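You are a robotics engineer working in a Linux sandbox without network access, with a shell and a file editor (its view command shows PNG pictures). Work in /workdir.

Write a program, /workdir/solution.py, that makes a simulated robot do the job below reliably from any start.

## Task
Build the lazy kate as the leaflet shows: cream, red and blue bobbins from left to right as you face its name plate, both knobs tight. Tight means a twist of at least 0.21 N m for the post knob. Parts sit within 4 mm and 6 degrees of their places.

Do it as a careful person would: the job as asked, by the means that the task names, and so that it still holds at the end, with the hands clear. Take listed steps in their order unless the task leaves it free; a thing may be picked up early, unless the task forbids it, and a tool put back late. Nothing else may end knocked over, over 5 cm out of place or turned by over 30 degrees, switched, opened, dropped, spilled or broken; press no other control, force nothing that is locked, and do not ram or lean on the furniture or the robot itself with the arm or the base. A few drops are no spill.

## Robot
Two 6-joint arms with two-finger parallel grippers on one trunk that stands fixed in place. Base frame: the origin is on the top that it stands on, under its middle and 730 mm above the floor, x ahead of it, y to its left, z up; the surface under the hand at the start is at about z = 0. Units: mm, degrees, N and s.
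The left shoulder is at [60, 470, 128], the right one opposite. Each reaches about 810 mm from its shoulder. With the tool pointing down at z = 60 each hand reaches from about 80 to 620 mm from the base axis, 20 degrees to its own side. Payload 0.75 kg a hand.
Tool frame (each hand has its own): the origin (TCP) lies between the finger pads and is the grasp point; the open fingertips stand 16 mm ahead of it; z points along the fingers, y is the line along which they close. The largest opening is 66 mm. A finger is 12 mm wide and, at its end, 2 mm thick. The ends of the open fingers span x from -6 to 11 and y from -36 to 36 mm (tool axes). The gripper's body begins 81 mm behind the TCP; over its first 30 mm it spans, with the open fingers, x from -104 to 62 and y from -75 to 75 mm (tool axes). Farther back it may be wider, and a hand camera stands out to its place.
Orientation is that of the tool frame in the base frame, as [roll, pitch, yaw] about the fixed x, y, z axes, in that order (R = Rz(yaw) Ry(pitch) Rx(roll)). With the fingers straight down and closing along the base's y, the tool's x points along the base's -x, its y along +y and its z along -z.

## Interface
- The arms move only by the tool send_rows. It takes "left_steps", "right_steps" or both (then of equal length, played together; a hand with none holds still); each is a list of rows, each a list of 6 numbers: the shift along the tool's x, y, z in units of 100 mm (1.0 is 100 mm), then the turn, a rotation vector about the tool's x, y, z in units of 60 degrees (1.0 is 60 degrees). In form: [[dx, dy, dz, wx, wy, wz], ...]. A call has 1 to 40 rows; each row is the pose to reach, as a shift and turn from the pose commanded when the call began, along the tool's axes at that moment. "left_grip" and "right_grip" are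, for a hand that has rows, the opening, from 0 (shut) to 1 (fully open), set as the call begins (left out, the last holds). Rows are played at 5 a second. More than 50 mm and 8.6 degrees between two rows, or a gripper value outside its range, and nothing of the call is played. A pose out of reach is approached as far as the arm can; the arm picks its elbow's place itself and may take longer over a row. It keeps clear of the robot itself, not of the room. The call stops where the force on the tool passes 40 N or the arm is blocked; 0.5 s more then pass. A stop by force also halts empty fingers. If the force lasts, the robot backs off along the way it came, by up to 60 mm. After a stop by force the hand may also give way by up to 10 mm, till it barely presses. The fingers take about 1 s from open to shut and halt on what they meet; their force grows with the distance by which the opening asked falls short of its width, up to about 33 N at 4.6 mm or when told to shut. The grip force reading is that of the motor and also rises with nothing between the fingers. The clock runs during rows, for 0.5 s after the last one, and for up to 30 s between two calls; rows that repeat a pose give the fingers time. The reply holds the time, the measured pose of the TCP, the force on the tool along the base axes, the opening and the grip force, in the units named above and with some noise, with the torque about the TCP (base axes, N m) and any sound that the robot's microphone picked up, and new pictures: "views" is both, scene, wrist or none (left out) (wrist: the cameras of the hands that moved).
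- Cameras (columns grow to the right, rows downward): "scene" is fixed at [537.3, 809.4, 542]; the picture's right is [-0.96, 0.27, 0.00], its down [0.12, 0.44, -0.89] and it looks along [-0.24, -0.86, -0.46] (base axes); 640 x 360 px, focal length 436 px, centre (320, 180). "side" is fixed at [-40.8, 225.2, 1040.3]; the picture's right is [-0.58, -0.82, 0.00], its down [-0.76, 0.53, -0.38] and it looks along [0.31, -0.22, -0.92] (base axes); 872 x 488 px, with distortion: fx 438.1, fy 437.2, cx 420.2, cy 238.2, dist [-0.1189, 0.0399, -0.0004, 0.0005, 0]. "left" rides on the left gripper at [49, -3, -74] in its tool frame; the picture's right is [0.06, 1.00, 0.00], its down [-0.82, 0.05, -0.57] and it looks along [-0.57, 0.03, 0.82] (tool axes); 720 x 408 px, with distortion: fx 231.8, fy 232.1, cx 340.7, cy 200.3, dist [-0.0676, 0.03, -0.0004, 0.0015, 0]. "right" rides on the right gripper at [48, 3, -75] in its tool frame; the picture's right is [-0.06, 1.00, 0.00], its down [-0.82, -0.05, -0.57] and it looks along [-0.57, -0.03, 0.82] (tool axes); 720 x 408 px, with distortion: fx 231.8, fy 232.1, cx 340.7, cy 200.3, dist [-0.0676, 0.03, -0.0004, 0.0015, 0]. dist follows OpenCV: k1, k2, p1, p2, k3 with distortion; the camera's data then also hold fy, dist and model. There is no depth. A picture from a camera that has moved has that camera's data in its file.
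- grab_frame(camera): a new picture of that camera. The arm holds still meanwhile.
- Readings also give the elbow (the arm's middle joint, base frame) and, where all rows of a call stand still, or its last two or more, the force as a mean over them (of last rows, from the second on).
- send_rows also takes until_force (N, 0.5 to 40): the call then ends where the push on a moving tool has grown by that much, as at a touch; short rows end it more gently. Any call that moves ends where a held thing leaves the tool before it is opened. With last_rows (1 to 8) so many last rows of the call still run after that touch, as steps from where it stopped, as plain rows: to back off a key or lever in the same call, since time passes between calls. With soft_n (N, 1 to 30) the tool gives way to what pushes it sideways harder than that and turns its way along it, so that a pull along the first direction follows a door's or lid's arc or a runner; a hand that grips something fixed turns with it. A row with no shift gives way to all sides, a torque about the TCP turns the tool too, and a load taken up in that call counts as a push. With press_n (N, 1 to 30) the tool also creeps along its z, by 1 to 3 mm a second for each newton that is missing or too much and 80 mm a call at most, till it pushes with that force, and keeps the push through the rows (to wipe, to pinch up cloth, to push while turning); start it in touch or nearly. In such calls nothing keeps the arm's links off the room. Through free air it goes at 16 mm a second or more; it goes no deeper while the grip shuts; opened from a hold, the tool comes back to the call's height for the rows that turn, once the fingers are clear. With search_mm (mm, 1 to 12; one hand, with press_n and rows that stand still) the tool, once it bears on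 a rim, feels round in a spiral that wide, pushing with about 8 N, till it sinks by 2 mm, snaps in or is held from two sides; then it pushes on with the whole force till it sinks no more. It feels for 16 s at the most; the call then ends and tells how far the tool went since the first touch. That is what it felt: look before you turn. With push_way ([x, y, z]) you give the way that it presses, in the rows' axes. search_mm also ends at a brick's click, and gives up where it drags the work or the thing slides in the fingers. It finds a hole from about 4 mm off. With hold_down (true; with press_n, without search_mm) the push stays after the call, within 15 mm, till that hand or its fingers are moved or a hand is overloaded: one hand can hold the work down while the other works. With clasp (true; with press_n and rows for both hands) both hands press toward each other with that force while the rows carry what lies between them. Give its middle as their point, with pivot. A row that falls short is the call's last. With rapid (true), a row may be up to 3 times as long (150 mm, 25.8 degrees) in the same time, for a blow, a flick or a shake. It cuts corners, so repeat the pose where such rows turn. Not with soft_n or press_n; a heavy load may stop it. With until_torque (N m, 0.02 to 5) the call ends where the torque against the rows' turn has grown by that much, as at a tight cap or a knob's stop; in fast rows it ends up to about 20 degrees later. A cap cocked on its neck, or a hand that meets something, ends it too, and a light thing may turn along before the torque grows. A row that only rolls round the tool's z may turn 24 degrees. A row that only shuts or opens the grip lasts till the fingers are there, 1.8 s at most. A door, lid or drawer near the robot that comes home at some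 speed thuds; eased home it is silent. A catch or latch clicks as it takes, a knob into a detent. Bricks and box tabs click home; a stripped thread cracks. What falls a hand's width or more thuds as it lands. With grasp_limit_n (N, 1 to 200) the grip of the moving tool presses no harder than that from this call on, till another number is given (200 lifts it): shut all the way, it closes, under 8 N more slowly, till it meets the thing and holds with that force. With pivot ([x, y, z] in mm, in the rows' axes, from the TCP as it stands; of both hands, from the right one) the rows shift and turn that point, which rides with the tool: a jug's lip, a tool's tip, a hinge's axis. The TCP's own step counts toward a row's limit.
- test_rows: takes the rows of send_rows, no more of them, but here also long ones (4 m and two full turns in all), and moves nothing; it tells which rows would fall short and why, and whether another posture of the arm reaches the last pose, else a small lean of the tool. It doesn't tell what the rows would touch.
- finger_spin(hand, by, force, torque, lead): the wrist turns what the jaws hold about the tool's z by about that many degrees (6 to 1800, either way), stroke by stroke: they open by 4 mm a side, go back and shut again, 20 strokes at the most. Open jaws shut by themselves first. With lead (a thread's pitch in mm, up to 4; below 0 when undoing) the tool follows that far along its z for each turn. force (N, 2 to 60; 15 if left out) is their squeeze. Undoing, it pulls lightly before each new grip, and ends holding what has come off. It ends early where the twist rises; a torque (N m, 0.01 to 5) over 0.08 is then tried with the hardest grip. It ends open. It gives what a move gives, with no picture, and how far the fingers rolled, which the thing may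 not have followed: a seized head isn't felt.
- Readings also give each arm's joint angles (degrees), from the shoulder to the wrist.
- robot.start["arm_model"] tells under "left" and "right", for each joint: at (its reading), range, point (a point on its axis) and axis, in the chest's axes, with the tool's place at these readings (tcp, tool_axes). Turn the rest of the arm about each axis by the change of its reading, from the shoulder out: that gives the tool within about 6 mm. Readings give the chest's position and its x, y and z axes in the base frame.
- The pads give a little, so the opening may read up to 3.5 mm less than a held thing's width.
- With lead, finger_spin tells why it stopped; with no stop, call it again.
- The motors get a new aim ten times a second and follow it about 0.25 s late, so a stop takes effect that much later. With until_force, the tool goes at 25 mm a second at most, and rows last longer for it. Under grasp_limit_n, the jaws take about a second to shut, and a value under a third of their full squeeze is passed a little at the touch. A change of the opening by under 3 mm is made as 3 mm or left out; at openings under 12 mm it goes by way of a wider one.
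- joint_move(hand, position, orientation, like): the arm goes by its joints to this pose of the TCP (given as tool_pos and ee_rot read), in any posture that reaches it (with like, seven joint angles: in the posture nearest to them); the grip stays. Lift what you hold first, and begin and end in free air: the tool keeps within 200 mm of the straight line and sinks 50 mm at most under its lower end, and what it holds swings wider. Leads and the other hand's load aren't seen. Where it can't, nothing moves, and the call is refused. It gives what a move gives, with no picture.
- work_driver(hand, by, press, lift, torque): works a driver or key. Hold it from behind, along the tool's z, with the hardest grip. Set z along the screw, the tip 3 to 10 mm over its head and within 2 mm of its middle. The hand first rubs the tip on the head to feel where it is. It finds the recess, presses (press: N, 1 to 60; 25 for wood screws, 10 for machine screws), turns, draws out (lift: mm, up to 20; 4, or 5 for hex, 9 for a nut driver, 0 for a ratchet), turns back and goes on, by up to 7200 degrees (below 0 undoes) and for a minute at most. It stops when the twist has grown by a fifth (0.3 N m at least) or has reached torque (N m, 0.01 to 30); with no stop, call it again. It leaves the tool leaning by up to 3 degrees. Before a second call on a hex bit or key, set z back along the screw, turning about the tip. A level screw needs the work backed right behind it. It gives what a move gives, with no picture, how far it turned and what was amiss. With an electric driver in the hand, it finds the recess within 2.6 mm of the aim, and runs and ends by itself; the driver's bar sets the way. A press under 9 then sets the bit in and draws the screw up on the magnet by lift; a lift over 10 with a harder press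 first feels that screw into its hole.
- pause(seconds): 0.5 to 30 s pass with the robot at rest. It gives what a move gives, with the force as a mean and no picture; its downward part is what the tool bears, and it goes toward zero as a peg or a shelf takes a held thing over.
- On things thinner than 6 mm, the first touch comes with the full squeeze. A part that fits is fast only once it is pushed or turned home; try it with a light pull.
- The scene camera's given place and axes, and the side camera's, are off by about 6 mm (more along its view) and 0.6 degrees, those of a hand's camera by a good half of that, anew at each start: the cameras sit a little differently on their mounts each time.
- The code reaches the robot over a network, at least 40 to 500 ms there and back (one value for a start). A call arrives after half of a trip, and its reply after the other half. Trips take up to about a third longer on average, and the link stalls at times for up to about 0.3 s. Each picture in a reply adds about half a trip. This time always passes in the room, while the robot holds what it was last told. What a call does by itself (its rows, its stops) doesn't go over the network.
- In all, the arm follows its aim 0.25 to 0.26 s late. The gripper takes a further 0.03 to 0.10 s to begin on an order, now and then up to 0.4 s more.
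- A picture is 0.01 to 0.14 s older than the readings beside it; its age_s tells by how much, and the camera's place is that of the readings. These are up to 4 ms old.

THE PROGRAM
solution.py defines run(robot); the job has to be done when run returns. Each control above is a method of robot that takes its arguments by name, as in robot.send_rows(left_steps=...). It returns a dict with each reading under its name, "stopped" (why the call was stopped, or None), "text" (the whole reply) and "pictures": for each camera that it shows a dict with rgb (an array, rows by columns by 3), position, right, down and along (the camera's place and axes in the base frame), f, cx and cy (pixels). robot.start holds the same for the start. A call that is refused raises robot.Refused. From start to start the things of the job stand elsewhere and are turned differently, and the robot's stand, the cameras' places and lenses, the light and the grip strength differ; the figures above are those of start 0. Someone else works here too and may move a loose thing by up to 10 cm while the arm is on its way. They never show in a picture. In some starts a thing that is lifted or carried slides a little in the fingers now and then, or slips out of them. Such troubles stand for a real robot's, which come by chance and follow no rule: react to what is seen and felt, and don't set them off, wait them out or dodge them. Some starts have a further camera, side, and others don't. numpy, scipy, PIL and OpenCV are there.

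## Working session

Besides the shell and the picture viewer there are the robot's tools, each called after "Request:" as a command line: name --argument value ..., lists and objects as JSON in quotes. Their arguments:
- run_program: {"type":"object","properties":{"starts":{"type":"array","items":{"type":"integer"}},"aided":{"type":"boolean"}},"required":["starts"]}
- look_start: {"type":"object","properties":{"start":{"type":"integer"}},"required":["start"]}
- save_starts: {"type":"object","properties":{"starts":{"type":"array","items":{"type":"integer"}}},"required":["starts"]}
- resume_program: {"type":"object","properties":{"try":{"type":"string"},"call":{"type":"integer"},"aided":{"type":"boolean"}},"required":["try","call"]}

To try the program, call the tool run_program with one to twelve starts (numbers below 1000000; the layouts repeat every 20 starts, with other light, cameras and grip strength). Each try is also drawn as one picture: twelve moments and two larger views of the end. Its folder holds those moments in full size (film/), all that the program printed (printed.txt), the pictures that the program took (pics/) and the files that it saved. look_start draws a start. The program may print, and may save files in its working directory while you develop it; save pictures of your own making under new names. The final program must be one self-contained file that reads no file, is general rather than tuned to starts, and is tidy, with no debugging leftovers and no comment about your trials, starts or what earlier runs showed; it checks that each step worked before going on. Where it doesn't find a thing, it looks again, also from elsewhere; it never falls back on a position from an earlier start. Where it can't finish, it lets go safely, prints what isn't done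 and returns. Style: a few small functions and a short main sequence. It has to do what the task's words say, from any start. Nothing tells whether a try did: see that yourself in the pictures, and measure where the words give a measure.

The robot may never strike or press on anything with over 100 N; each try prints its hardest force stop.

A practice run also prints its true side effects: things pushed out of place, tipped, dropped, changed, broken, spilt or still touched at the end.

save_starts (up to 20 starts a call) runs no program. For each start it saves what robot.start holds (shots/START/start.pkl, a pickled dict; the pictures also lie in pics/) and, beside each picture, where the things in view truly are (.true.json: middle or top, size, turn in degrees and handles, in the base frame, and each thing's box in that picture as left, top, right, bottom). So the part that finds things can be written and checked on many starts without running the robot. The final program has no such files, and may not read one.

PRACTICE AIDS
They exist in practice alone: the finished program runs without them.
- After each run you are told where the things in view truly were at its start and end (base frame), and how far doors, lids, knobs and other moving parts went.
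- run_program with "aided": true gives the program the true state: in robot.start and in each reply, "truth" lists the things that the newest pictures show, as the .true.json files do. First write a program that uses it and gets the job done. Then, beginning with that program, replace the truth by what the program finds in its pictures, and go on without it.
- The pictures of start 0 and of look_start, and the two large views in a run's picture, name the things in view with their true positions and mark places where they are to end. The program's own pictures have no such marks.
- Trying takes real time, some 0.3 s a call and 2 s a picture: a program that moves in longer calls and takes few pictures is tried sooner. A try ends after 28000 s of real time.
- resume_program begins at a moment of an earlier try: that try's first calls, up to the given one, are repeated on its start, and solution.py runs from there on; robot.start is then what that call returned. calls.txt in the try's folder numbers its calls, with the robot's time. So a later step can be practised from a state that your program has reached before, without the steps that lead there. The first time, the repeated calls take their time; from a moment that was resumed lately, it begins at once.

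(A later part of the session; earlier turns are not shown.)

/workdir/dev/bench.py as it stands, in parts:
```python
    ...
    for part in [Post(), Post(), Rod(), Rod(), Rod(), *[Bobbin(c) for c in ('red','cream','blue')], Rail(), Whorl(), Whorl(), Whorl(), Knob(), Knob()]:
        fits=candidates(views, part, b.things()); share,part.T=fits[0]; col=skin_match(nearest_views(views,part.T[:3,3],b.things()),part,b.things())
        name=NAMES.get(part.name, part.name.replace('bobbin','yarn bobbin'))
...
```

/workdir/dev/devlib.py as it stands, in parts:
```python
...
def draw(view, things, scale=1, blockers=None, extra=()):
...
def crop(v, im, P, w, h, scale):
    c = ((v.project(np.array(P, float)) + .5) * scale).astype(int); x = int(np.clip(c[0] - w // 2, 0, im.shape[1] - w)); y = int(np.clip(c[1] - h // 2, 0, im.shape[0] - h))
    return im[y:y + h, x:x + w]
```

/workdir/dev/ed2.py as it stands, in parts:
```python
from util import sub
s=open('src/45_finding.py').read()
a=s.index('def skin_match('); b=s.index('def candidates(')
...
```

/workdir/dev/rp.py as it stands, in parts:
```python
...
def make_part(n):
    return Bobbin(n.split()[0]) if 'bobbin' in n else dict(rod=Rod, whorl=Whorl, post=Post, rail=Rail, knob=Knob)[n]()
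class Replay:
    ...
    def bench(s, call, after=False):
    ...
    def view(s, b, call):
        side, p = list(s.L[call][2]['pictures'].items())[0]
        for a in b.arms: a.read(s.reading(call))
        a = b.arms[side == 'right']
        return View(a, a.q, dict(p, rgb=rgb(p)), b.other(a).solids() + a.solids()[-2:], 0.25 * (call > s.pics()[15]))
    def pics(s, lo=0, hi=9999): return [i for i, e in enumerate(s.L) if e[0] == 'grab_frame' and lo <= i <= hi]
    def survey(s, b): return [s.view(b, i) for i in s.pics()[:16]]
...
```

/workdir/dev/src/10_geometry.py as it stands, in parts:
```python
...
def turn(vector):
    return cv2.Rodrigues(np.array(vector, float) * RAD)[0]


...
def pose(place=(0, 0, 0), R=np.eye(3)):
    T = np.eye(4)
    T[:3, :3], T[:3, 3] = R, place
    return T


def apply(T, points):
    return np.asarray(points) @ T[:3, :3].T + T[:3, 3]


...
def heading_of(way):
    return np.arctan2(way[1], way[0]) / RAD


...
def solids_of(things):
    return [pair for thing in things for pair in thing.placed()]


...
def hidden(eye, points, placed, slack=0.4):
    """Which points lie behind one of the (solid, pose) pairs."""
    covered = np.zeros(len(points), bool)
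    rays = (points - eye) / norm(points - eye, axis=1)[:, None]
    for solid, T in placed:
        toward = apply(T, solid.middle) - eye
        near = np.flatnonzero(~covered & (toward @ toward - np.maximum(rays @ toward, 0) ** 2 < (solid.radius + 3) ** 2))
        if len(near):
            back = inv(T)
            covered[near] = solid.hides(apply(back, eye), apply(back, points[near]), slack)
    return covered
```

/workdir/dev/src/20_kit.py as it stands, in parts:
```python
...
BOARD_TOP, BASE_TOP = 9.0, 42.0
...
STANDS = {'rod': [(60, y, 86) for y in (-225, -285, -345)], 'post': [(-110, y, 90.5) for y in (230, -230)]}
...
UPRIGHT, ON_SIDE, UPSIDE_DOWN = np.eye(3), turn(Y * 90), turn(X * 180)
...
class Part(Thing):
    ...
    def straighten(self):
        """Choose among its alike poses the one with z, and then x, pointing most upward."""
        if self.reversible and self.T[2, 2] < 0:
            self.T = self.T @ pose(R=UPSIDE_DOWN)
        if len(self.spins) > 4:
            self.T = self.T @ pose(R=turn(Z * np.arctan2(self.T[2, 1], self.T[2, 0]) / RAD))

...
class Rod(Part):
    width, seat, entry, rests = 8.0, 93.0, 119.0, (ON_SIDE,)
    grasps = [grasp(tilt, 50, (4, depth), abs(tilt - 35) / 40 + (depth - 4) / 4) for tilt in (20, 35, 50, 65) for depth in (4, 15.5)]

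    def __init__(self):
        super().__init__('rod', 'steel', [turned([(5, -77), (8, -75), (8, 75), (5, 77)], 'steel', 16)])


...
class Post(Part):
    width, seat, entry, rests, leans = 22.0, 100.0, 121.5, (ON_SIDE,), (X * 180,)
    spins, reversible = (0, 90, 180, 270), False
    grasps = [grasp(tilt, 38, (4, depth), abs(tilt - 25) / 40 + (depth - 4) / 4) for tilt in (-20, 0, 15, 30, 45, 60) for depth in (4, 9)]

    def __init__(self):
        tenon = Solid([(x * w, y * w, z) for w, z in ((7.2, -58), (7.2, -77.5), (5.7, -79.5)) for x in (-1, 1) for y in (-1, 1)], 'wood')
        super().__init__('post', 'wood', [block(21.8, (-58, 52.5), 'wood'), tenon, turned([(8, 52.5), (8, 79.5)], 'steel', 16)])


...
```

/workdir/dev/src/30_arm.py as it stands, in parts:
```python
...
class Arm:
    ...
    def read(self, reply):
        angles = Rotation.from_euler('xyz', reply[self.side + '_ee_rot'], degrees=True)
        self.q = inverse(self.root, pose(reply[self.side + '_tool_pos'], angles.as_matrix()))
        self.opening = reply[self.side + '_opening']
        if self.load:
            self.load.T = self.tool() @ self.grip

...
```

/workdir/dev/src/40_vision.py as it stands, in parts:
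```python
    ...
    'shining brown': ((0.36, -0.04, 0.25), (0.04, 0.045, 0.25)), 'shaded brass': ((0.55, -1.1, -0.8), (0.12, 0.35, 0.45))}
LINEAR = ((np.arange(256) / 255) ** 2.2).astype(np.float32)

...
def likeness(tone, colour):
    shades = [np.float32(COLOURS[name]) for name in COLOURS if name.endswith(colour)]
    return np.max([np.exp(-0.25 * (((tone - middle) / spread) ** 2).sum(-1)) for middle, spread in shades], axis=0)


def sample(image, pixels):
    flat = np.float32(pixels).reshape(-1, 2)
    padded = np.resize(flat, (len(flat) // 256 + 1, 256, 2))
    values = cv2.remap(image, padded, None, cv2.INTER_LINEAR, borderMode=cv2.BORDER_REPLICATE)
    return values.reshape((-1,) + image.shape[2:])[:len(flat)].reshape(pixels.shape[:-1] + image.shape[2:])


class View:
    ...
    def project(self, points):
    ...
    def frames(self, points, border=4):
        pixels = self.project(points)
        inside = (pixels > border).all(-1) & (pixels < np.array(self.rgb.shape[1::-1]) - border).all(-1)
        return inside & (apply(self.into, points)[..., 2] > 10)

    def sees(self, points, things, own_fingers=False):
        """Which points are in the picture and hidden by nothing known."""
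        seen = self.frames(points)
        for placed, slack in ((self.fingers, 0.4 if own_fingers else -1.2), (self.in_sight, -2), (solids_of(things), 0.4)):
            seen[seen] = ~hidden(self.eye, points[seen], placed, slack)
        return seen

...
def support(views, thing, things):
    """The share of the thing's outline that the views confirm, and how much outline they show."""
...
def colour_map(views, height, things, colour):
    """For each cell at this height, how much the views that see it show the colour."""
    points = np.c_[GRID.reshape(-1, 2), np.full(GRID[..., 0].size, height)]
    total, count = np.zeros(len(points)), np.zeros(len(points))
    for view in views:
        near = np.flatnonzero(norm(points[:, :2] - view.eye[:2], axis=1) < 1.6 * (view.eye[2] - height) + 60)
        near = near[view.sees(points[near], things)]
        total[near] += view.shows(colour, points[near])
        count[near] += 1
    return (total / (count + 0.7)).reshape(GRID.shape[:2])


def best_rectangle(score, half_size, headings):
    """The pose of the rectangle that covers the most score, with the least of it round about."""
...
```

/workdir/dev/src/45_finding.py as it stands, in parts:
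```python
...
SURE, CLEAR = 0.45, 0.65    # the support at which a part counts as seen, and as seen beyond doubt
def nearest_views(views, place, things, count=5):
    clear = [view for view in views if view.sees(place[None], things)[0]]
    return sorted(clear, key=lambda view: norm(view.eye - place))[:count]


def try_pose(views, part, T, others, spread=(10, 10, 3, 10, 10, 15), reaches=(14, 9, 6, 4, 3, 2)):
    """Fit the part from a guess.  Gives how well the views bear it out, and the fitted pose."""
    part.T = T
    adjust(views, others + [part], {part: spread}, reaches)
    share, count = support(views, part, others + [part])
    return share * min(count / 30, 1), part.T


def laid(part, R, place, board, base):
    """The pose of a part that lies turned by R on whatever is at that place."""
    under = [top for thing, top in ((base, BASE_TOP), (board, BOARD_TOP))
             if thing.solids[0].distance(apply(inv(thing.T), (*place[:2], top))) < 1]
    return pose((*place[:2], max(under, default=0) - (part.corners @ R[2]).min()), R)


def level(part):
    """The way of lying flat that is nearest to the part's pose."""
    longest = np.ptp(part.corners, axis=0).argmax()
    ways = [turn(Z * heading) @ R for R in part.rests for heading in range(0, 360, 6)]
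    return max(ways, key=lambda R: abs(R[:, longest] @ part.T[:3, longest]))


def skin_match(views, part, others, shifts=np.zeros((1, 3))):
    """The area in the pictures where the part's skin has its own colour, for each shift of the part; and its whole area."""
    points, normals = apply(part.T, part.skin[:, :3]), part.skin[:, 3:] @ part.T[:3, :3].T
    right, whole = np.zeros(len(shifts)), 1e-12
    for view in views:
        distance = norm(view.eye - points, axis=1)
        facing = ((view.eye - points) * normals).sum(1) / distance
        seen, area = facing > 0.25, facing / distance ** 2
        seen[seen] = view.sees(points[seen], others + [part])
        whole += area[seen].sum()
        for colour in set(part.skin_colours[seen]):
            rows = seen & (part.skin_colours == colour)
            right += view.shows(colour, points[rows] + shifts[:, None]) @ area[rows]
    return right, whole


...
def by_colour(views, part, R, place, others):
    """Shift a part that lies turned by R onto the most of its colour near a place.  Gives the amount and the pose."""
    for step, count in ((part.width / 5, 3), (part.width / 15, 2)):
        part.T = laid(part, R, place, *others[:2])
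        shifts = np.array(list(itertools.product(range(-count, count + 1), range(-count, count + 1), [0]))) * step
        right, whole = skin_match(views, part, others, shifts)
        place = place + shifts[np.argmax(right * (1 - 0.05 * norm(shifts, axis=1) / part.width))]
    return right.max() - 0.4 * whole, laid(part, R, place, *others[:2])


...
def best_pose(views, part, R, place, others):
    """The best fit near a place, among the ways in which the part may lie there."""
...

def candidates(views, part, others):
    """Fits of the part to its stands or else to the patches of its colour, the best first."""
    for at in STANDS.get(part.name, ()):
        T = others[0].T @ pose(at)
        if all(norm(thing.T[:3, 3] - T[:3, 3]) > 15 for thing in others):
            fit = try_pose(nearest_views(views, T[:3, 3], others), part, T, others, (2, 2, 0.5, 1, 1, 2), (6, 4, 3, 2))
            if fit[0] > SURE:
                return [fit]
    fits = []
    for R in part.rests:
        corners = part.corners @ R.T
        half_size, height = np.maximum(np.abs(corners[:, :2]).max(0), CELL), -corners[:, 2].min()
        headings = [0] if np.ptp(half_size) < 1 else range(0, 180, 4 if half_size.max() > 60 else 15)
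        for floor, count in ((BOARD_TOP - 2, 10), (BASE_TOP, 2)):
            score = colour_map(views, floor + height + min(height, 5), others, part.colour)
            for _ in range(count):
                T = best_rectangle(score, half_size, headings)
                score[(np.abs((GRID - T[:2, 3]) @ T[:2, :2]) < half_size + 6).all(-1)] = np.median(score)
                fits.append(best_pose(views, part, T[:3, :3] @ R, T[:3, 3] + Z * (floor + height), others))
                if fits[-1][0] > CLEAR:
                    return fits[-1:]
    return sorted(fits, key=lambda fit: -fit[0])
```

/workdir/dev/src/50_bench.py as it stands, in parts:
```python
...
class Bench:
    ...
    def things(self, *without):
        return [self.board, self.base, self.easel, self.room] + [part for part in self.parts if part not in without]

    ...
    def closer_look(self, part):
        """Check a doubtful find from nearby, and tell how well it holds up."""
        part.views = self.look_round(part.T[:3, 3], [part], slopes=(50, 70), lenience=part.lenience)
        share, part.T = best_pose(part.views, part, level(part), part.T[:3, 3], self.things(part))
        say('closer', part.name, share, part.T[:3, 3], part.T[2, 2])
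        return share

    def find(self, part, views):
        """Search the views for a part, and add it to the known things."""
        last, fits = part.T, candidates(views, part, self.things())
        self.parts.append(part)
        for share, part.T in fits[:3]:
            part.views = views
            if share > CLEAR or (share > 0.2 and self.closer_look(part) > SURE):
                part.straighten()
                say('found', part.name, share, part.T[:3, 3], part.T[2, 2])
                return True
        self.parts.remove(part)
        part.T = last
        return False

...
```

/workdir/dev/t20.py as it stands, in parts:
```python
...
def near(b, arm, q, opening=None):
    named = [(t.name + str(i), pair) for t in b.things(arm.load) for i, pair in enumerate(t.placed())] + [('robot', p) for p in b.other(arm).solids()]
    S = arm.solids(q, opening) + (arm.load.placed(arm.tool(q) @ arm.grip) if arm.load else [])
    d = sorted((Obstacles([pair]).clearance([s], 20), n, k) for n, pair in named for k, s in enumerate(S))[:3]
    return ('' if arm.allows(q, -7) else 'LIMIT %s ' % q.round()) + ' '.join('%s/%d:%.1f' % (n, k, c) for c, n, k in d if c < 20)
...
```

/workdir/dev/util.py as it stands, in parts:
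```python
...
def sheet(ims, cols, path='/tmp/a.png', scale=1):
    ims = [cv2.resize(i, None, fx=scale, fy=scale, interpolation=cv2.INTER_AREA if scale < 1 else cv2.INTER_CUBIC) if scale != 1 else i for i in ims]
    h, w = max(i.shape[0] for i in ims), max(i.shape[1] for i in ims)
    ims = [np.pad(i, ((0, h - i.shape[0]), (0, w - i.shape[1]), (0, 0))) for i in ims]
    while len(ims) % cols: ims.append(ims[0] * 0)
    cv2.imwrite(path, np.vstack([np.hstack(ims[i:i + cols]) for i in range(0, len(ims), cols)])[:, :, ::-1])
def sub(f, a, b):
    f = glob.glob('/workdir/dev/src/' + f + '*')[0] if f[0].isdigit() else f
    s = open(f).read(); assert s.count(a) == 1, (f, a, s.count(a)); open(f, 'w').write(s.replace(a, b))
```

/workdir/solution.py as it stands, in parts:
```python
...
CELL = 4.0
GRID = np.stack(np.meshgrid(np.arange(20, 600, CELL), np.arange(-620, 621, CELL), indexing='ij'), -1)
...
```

```bash
cd /workdir/dev; export OMP_NUM_THREADS=1; cat > t39.py <<'E'
from rp import *
ims=[]
for run,name,at,h in (('016_start86','knob',(200,358),21),('020_start112','knob',(168,326),21)):
    R=Replay(run); b=R.bench(R.pics()[15]+1, True); views=R.survey(b)
    b=R.bench(60 if '86' in run else 44); b.parts=[p for p in b.parts if norm(p.T[:2,3]-at)>20]
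    sc=colour_map(views,h,b.things(),'black'); ims.append(cv2.resize(cv2.applyColorMap((sc*255).clip(0,255).astype(np.uint8),cv2.COLORMAP_INFERNO)[:,:,::-1],None,fx=3,fy=3,interpolation=0))
    for _ in range(10):
        T=best_rectangle(sc,np.array([13.5,13.5]),[0]); k=(np.abs((GRID - T[:2, 3])) < 19.5).all(-1); print(T[:2,3], sc[k].max().round(2), end='; '); sc[k]=np.median(sc)
    print()
sheet(ims,1)
E
python3 t39.py
```

```text
[ 136. -584.] 0.7; [ 172. -584.] 0.77; [ 204. -584.] 0.76; [ 236. -584.] 0.75; [ 268. -584.] 0.75; [ 304. -584.] 0.78; [ 336. -584.] 0.78; [ 368. -584.] 0.77; [ 400. -584.] 0.74; [ 432. -584.] 0.75; 
[180. 324.] 0.81; [392. 584.] 0.67; [172. 576.] 0.62; [424. 596.] 0.64; [456. 600.] 0.63; [492. 596.] 0.65; [524. 596.] 0.62; [488. 564.] 0.65; [520. 564.] 0.68; [552. 564.] 0.68; 
```

View /tmp/a.png

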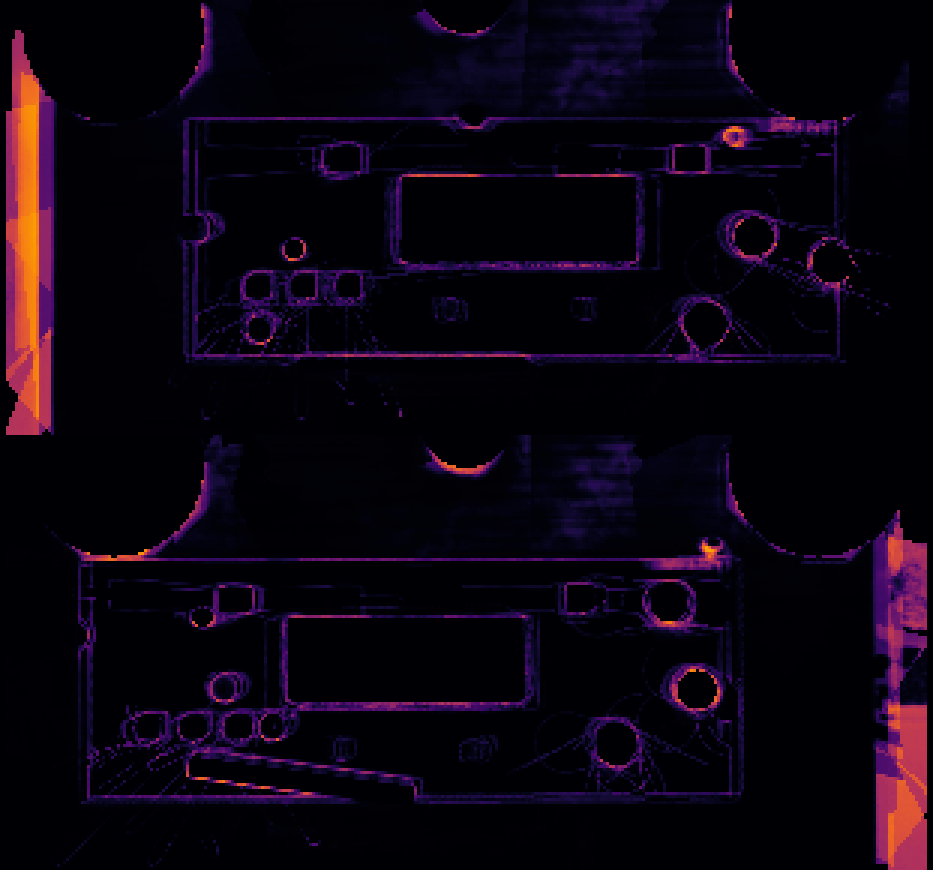

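```bash
cd /workdir/dev; export OMP_NUM_THREADS=1; cat > ed3.py <<'E'
from util import sub
sub('40', '''    """The pose of the rectangle that covers the most score, with the least of it round about."""''', '''    """The pose of the rectangle that stands out most from the score on each of its sides."""''')
sub('40', '''        beyond = (np.abs(offsets @ turn(Z * heading)[:2, :2]) - half_size).max(-1)
        inside, around = beyond <= 0, (beyond > 6) & (beyond < 24)
        kernel = inside / inside.sum() - around / around.sum()
        sums = cv2.filter2D(np.float32(score), -1, np.float32(kernel), borderType=cv2.BORDER_REPLICATE)
''', '''        local = offsets @ turn(Z * heading)[:2, :2]
        beyond = np.concatenate([local - half_size, -local - half_size], -1)
        around = (beyond.max(-1) > 6) & (beyond.max(-1) < 24)
        masks = [beyond.max(-1) <= 0] + [around & (beyond.argmax(-1) == side) for side in range(4)]
        inside, *sides = (cv2.filter2D(np.float32(score), -1, np.float32(mask / mask.sum())) for mask in masks)
        sums = inside - (np.max(sides, axis=0) + np.mean(sides, axis=0)) / 2
''')
E
python3 ed3.py; python3 t39.py; (python3 bench.py cal 020 012 > /tmp/b1.txt 2>&1 &); cat > t40.py <<'E'
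from rp import *
import time
def case(run, name, lo, hi, keep, ims):
    R=Replay(run); b=R.bench(hi,True); views=[R.view(b,c) for c in R.pics(lo,hi)]
    b.parts=[p for p in b.parts if keep(p)]
    part=make_part(name); t0=time.time(); fits=candidates(views,part,b.things())
    print(run,name,len(views),'%.0fs'%(time.time()-t0),[(round(s,2),T[:3,3].round(),T[:3,2].round(2)) for s,T in fits[:3]])
    part.T=fits[0][1]; near=nearest_views(views,part.T[:3,3],b.things()); print(skin_match(near,part,b.things())[0]/skin_match(near,part,b.things())[1])
    ims+=[crop(v,draw(v,[part],2,b.things()+[part]),part.T[:3,3],460,300,2) for v in (near*3)[:3]]
ims=[]
norod=lambda p: not(p.name=='rod' and abs(p.T[2,2])<0.5)
case('020_start102','rod',92,101,norod,ims); case('020_start102','rod',136,141,norod,ims); case('020_start102','rod',162,197,norod,ims)
for run,lo,hi in (('020_start105',522,557),('020_start117',495,531)):
    case(run,'post',lo,hi,lambda p: not(p.name=='post' and p.T[1,3]>100),ims)
sheet(ims,3)
E
python3 t40.py; cat /tmp/b1.txt
```

```text
[200. 356.] 0.75; [ 176. -584.] 0.77; [ 136. -584.] 0.7; [ 208. -584.] 0.76; [ 104. -592.] 0.65; [ 240. -584.] 0.74; [ 272. -584.] 0.75; [ 308. -584.] 0.78; [ 344. -584.] 0.78; [ 380. -584.] 0.77; 
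[180. 324.] 0.81; [172. 576.] 0.62; [392. 580.] 0.67; [428. 592.] 0.64; [396. 620.] 0.53; [288. 564.] 0.51; [340. 572.] 0.45; [260. 600.] 0.5; [256. 568.] 0.5; [292. 596.] 0.37; 
020_start102 rod 3 18s [(np.float64(0.62), array([371., -71.,  12.]), array([0.05, 1.  , 0.01])), (np.float64(0.56), array([450., -58.,  13.]), array([0.01, 1.  , 0.  ])), (np.float64(0.53), array([373.,  86.,  12.]), array([0.01, 1.  , 0.02]))]
[0.79]
020_start102 rod 3 3s [(np.float64(0.65), array([375., 100.,  13.]), array([ 0.01,  1.  , -0.01]))]
[0.72]
020_start102 rod 16 3s [(np.float64(0.81), array([452., -53.,  15.]), array([0.  , 1.  , 0.03]))]
[0.67]
020_start105 post 15 16s [(np.float64(0.38), array([518., 248.,  15.]), array([-0.02,  1.  ,  0.02])), (np.float64(0.22), array([ 616., -167.,   11.]), array([ 0.99, -0.11,  0.01])), (np.float64(0.21), array([583., 304.,  10.]), array([ 1.  , -0.05, -0.03]))]
[0.53]
020_start117 post 15 15s [(np.float64(0.61), array([326., 240.,  31.]), array([ 0.27,  0.93, -0.24])), (np.float64(0.37), array([510., 201.,  14.]), array([ 0.01, -1.  , -0.  ])), (np.float64(0.27), array([260.,  50.,  56.]), array([ 0.  , -1.  ,  0.07]))]
[0.87]
020_start100 0.76 [-0.   0.3  0.  -0.  -0.   0. ]
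020_start102 0.82 [-0.   0.5 -0.   0.  -0.   0. ]
020_start103 0.72 [-0.   0.3  0.  -0.  -0.   0. ]
020_start104 0.72 [0. 0. 0. 0. 0. 0.]
020_start105 0.45 [-0.   0.2  0.  -0.   0.   0. ]
020_start106 0.69 [-0.   0.3  0.  -0.  -0.   0. ]
020_start108 0.78 [-0.   0.3  0.  -0.  -0.   0. ]
01257 34s re0.81/0.93 cr0.75/0.76 bl0.65/0.88 ra0.89/0.83 wh0.81/0.84 wh0.83/0.86 wh0.91/0.88 kn0.77/0.76 kn0.57/0.59
```

View /tmp/a.png

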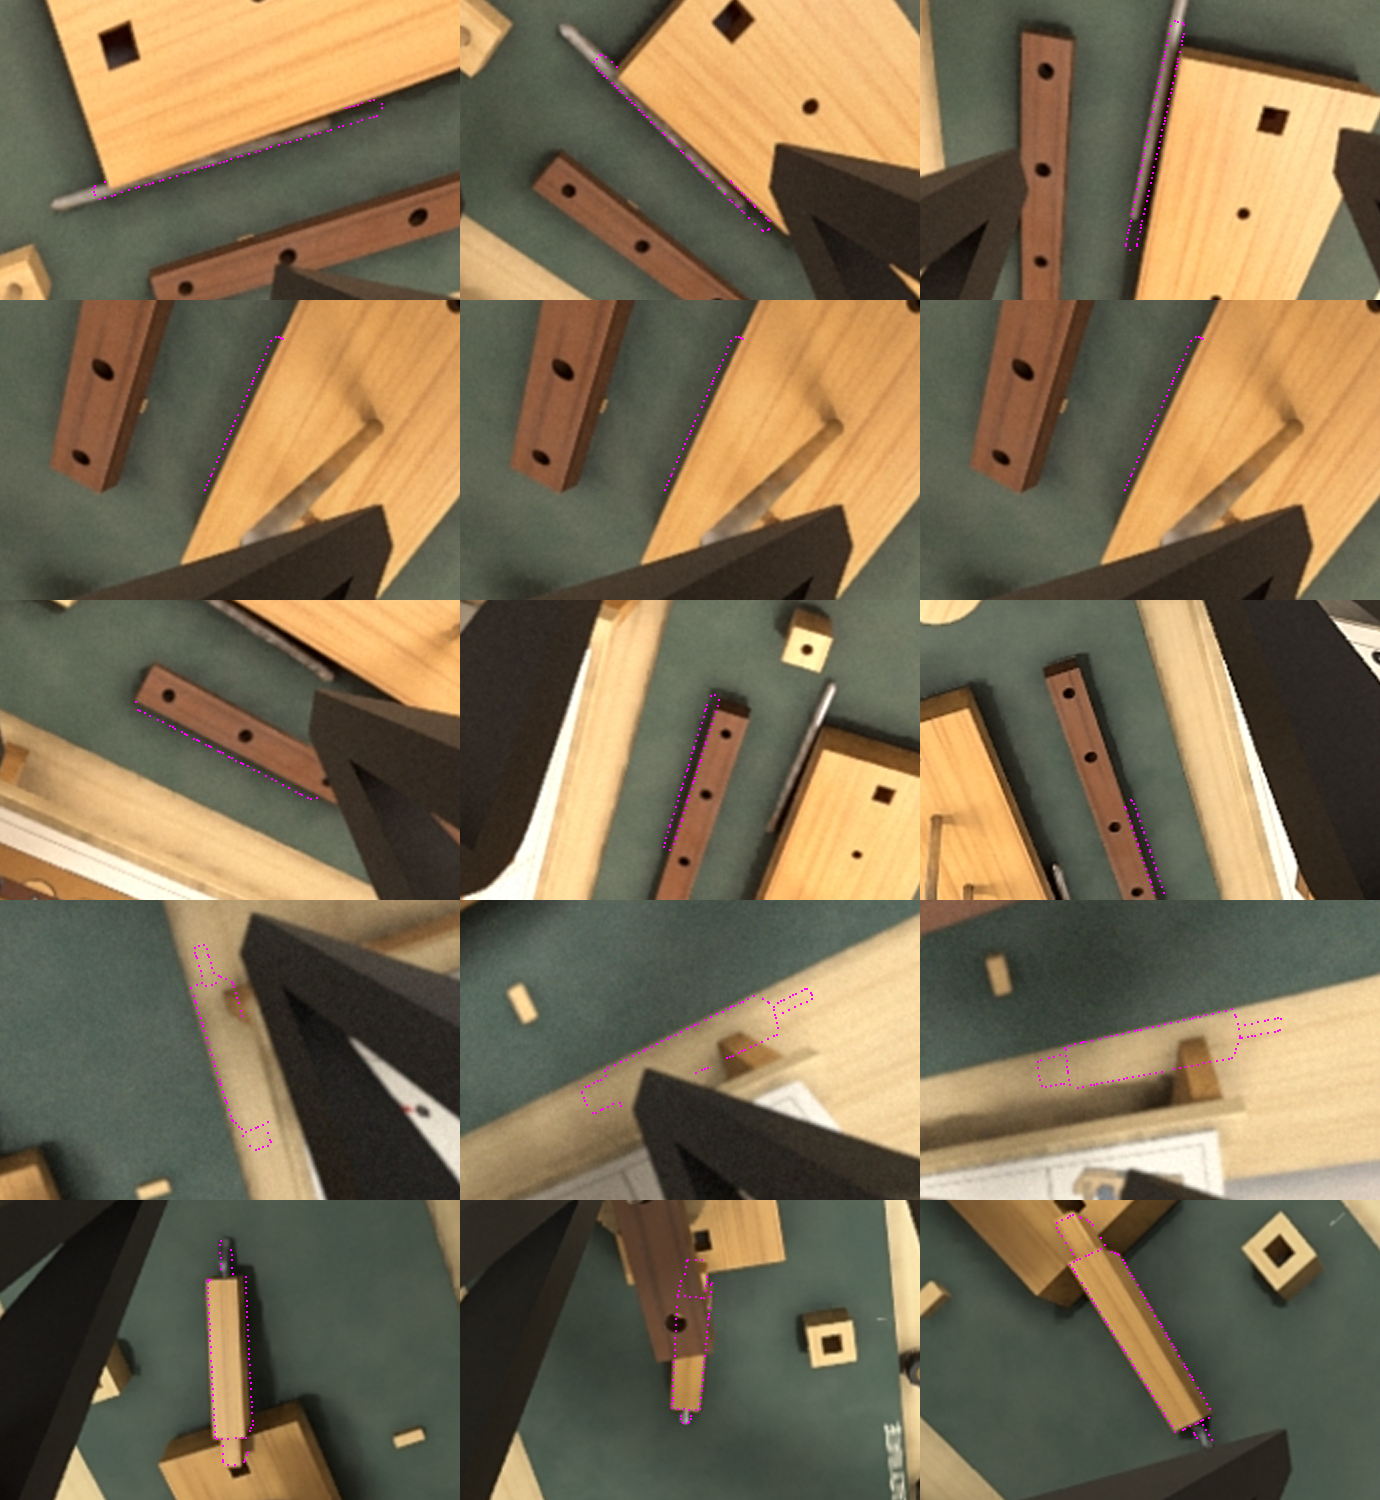

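```bash
cd /workdir/dev; export OMP_NUM_THREADS=1; cat /tmp/b1.txt | tr -d '\000' | cut -c1-70 | awk '{print $1,$2}' | tr '\n' ';'; cat > ed4.py <<'E'
from util import sub
sub('40', '''    def sees(self, points, things, own_fingers=False):
        """Which points are in the picture and hidden by nothing known."""
        seen = self.frames(points)
        for placed, slack in ((self.fingers, 0.4 if own_fingers else -1.2), (self.in_sight, -2), (solids_of(things), 0.4)):''', '''    def sees(self, points, things, own_fingers=False, berth=-0.4):
        """Which points are in the picture and hidden by nothing known, with that wide a berth round the things."""
        seen = self.frames(points)
        for placed, slack in ((self.fingers, 0.4 if own_fingers else -1.2), (self.in_sight, -2), (solids_of(things), -berth)):''')
sub('40', "near = near[view.sees(points[near], things)]", "near = near[view.sees(points[near], things, berth=BLUR)]")
sub('40', "LINEAR = (", "BLUR = 2.5      # mm beside a thing in which its colour runs into the ground's\nLINEAR = (")
sub('10', "< (solid.radius + 3) ** 2))", "< (solid.radius + 4) ** 2))")
sub('45', "        seen[seen] = view.sees(points[seen], others + [part])\n", "        seen[seen] = view.sees(points[seen], others, berth=BLUR) & ~hidden(view.eye, points[seen], part.placed())\n")
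sub('45', '''    for step, count in ((part.width / 5, 3), (part.width / 15, 2)):
        part.T = laid(part, R, place, *others[:2])
        shifts = np.array(list(itertools.product(range(-count, count + 1), range(-count, count + 1), [0]))) * step
        right, whole = skin_match(views, part, others, shifts)
        place = place + shifts[np.argmax(right * (1 - 0.05 * norm(shifts, axis=1) / part.width))]
''', '''    size = np.ptp(part.corners, axis=0)
    axes = turn(Z * heading_of(R[:, size.argmax()])) * (max(size.max() / 2.5, part.width), part.width, 0)
    for reach, count in ((0.6, 7), (0.13, 5)):
        part.T = laid(part, R, place, *others[:2])
        steps = np.array(list(itertools.product(*[np.linspace(-reach, reach, count)] * 2, [0])))
        right, whole = skin_match(views, part, others, steps @ axes.T)
        place = place + axes @ steps[np.argmax(right * (1 - 0.05 * norm(steps, axis=1)))]
''')
s=open('src/45_finding.py').read()
a=s.index('def candidates(')
s=s[:a]+'''def candidates(views, part, others):
    """Fits of the part to its stands and to the patches of its colour: the clear ones, then the others, best first."""
    for at in STANDS.get(part.name, ()):
        T = others[0].T @ pose(at)
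        if all(norm(thing.T[:3, 3] - T[:3, 3]) > 15 for thing in others):
            fit = try_pose(nearest_views(views, T[:3, 3], others), part, T, others, (2, 2, 0.5, 1, 1, 2), (6, 4, 3, 2))
            if fit[0] > SURE:
                yield fit
    doubtful = []
    for R in part.rests:
        corners = part.corners @ R.T
        half_size, height = np.maximum(np.abs(corners[:, :2]).max(0), CELL), -corners[:, 2].min()
        headings = [0] if np.ptp(half_size) < 1 else range(0, 180, 3 if half_size.max() > 60 else 15)
        for floor, count in ((BOARD_TOP - 1, 6), (BASE_TOP, 2)):
            score = colour_map(views, floor + height + min(height, 5), others, part.colour)
            for _ in range(count):
                T = best_rectangle(score, half_size, headings)
                score[(np.abs((GRID - T[:2, 3]) @ T[:2, :2]) < half_size + 6).all(-1)] = np.median(score)
                fit = best_pose(views, part, T[:3, :3] @ R, T[:3, 3] + Z * (floor + height), others)
                if fit[0] > CLEAR:
                    yield fit
                elif all(norm((fit[1] - T)[:3, 3]) > 10 or fit[0] > worth for worth, T in doubtful):
                    doubtful.append(fit)
    yield from sorted(doubtful, key=lambda fit: -fit[0])
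'''
open('src/45_finding.py','w').write(s)
sub('50', '''        for share, part.T in fits[:3]:
            part.views = views
            if share > CLEAR or (share > 0.2 and self.closer_look(part) > SURE):
                part.straighten()
''', '''        for share, part.T in itertools.islice(fits, 4):
            part.views = views
            part.straighten()
            if (share > CLEAR and part.T[2, 2] > 0.7) or (share > 0.15 and self.closer_look(part) > SURE):
                part.straighten()
''')
sub('20', "    width, seat, entry, rests = 8.0, 93.0, 119.0, (ON_SIDE,)\n", "    width, seat, entry, rests, leans = 8.0, 93.0, 119.0, (ON_SIDE,), [Y * angle for angle in (-24, -12, 12, 24)]\n")
sub('20', "    width, seat, entry, rests, leans = 22.0, 100.0, 121.5, (ON_SIDE,), (X * 180,)\n", "    width, seat, entry, rests = 22.0, 100.0, 121.5, (ON_SIDE,)\n    leans = [Y * angle for angle in (-14, 14, 166, 180, 194)]\n")
sub('bench.py', "fits=candidates(views, part, b.things()); share,part.T=fits[0]", "share,part.T=next(candidates(views, part, b.things()))")
sub('t40.py', "fits=candidates(views,part,b.things())", "fits=list(itertools.islice(candidates(views,part,b.things()),3))")
sub('t40.py', "(round(s,2),T[:3,3].round(),T[:3,2].round(2))", "'%.2f %s %s'%(s,T[:3,3].round(),T[:3,2].round(2))")
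E
python3 ed4.py; python3 t40.py
```

```text
020_start100 0.76;020_start102 0.82;020_start103 0.72;020_start104 0.72;020_start105 0.45;020_start106 0.69;020_start108 0.78;020_start112 0.73;020_start114 0.76;020_start116 0.42;020_start117 0.71;020_start118 0.76;012_start44 0.69;012_start48 0.78;012_start50 0.74;012_start52 0.74;012_start54 0.77;012_start57 0.72;012_start60 0.8;01257 34s;020_start102 rod 3 12s ['0.54 [371. -95.  11.] [ 0.03  1.   -0.  ]', '0.50 [ 504. -143.   15.] [ 0.02  1.   -0.02]', '0.43 [373.  76.  12.] [ 0.01  1.   -0.  ]']
[0.83]
020_start102 rod 3 12s ['0.42 [558. -92.  19.] [ 0.25  0.95 -0.19]', '0.39 [561.  64.  20.] [-0.27  0.94  0.2 ]', '0.31 [508. 231.  13.] [-0.02  1.    0.03]']
[0.87]
020_start102 rod 16 15s ['0.52 [373. -98.  27.] [ 0.04  0.99 -0.16]', '0.50 [179. 434.  28.] [0.02 0.98 0.21]', '0.40 [375.  74.  13.] [ 0.01  1.   -0.02]']
[0.38]
020_start105 post 15 17s ['0.55 [307. 287.  32.] [-0.01  0.97 -0.24]', '0.41 [267.  42.  66.] [ 0.    1.   -0.01]', '0.39 [518. 223.  14.] [ 0. -1.  0.]']
[0.88]
020_start117 post 15 17s ['0.65 [326. 240.  32.] [ 0.27  0.93 -0.25]', '0.41 [259.  64.  68.] [ 0.01 -1.   -0.09]', '0.38 [260. -55.  66.] [ 0.   -1.    0.03]']
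[0.87]
```

View /tmp/a.png

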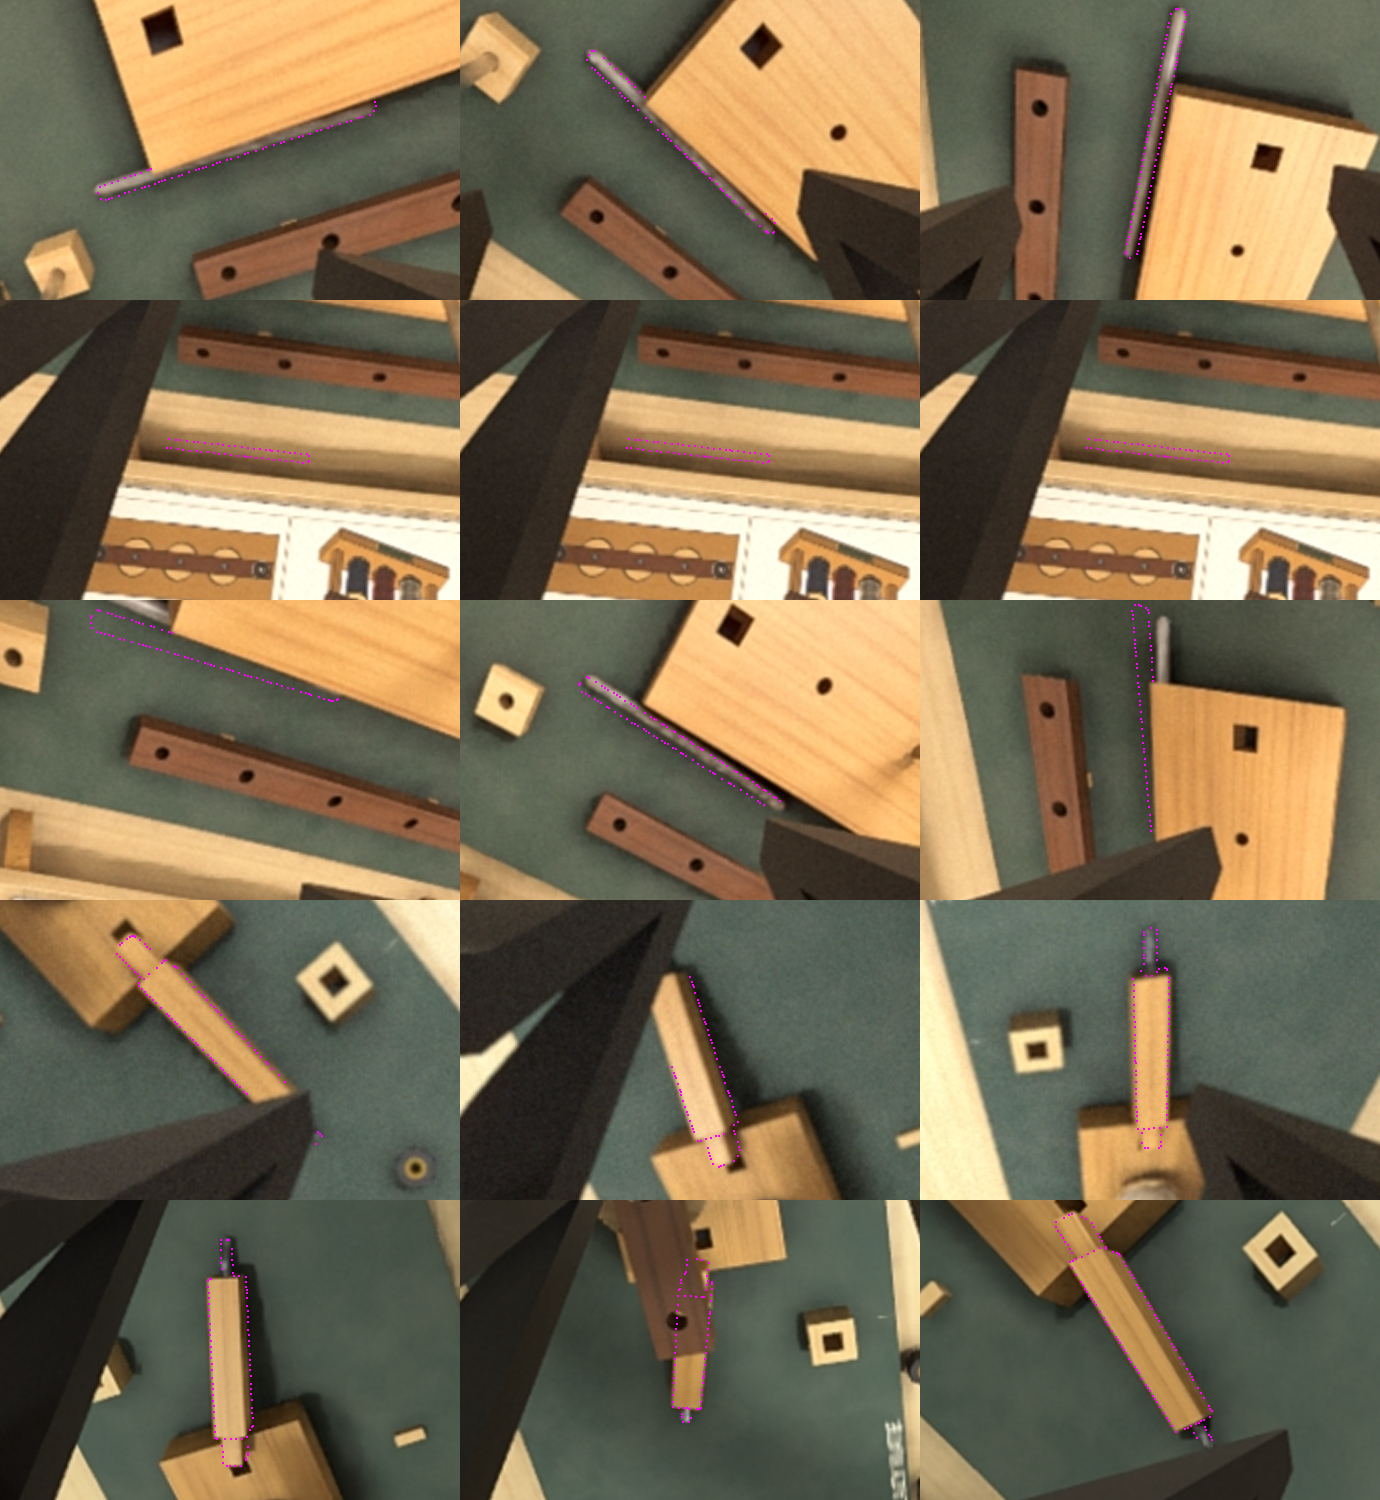

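```bash
cd /workdir/dev; export OMP_NUM_THREADS=1; cat > ed5.py <<'E'
from util import sub
sub('40', '''            odds = {name: likeness(self.tone, name) ** 2 for name in (colour, 'green', 'table')}
            self.beliefs[colour] = odds[colour] / (sum(odds.values()) + 0.03)
''', '''            odds = {name: likeness(self.tone, name) ** 2 for name in (colour, 'green', 'table')}
            beliefs = {name: odd / (sum(odds.values()) + 0.03) for name, odd in odds.items()}
            border = np.prod([cv2.dilate(beliefs[name], np.ones((5, 5))) for name in ('green', 'table')], axis=0)
            self.beliefs[colour] = beliefs[colour] * (1 - border)
''')
E
python3 ed5.py; cat > t41.py <<'E'
from rp import *
R=Replay('020_start102'); tr=[l.split() for l in open('/workdir/runs/020_start102/trace.txt')]
done=set(); ims=[]
for l in tr:
    if l[2]=='closer' and int(l[0]) not in done:
        c=int(l[0]); done.add(c); b=R.bench(c); part=b.parts[-1]; views=[R.view(b,k) for k in R.pics(0,c)[-2:]]
        at=part.T[:3,3]; s,T=best_pose(views,part,level(part),at,b.things(part)); part.T=T
        r,w=skin_match(views,part,b.things(part))
        print(c,l[4],at.round(),'-> %.2f'%s,T[:3,3].round(),'col %.2f'%(r[0]/w), 'sup %.2f %d'%support(views,part,b.things()))
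        if s>0.3: ims+=[crop(v,draw(v,[part],2,b.things()),T[:3,3],460,300,2) for v in views]
if ims: sheet(ims,2)
E
python3 t41.py; python3 t40.py | head -6; cat > t42.py <<'E'
from rp import *
for run in ('020_start105','020_start116'):
    R=Replay(run); b=R.bench(R.pics()[15]+1, True); b.parts=[]; views=R.survey(b); both=[b.board,b.base]
    print(run,[np.round(support(views,t,both),2) for t in both], [a.green for a in b.arms])
    tt=np.vstack([sample(v.tone,v.project(P[v.sees(P,both)])) for v in views for P in [apply(b.base.T,np.array([(x,y,42.5) for x in (-40,40) for y in range(-140,141,20)]))] if v.sees(P,both).any()]); print(np.percentile(tt,[10,50,90],axis=0))
E
python3 t42.py
```

```text
43 bobbin [230. 397.  18.] -> 0.00 [230. 397.  18.] col 0.83 sup 0.49 30
147 0.28 [ 503. -140.   13.] -> 0.00 [ 503. -140.   13.] col 0.00 sup 0.00 0
152 0.57 [180. 313.   5.] -> 0.00 [180. 313.  13.] col 0.26 sup 0.07 226
161 0.00 [179. 113.  13.] -> 0.24 [177. 120.  19.] col 0.33 sup 0.47 99
217 0.60 [ 502. -193.    2.] -> 0.00 [ 502. -193.   13.] col 0.65 sup 0.10 245
238 0.58 [501. -59.   4.] -> 0.00 [501. -59.  13.] col 0.64 sup 0.08 276
245 0.00 [505.  92.  13.] -> 0.51 [507.  86.  12.] col 0.52 sup 0.51 158
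251 0.74 [504. -10.   1.] -> 0.30 [505. -20.  13.] col 0.69 sup 0.31 273
271 0.60 [502. -62.   3.] -> 0.00 [502. -62.  13.] col 0.70 sup 0.07 278
284 0.54 [502.  76.   6.] -> 0.00 [502.  76.  13.] col 0.61 sup 0.03 283
297 0.51 [510. 315.  13.] -> 0.35 [509. 311.  14.] col 0.78 sup 0.36 280
322 0.00 [504.  41.  13.] -> 0.43 [505.   1.  13.] col 0.58 sup 0.43 197
328 0.55 [503. 126.   5.] -> 0.00 [503. 126.  13.] col 0.68 sup 0.07 295
360 0.57 [501. -58.   4.] -> 0.00 [501. -58.  13.] col 0.70 sup 0.08 274
367 0.00 [505.  69.  13.] -> 0.50 [507.  32.  10.] col 0.61 sup 0.49 168
373 0.52 [502.  87.   5.] -> 0.00 [502.  87.  13.] col 0.65 sup 0.04 278
386 0.50 [510. 325.  13.] -> 0.35 [509. 318.  13.] col 0.70 sup 0.36 277
420 0.45 [504. 392.   5.] -> 0.00 [504. 392.  13.] col 0.35 sup 0.21 253
020_start102 rod 3 12s ['0.54 [371. -95.  11.] [ 0.03  1.   -0.  ]', '0.50 [ 504. -142.   15.] [ 0.02  1.   -0.02]', '0.47 [ 507. -154.   11.] [ 0.01  1.   -0.  ]']
[0.83]
020_start102 rod 3 11s ['0.42 [558. -92.  19.] [ 0.25  0.95 -0.19]', '0.39 [559. -27.  19.] [ 0.27  0.95 -0.17]', '0.38 [563.  96.  19.] [-0.26  0.94  0.23]']
[0.87]
020_start102 rod 16 16s ['0.52 [373. -98.  27.] [ 0.04  0.99 -0.16]', '0.50 [179. 433.  28.] [0.02 0.98 0.2 ]', '0.40 [375.  74.  13.] [ 0.01  1.   -0.02]']
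[0.38]
020_start105 [array([   0.75, 4231.  ]), array([   0.78, 2464.  ])] [array([-0.13, -0.12,  4.58], dtype=float32), array([-0.11, -0.12,  4.67], dtype=float32)]
[[ 0.32 -0.39  0.53]
 [ 0.38 -0.36  0.61]
 [ 0.4  -0.32  0.68]]
020_start116 [array([   0.74, 4153.  ]), array([   0.77, 2377.  ])] [array([-0.05, -0.23,  4.64], dtype=float32), array([-0.08, -0.22,  4.65], dtype=float32)]
[[ 0.29 -0.39  0.5 ]
 [ 0.35 -0.35  0.59]
 [ 0.39 -0.3   0.68]]
```

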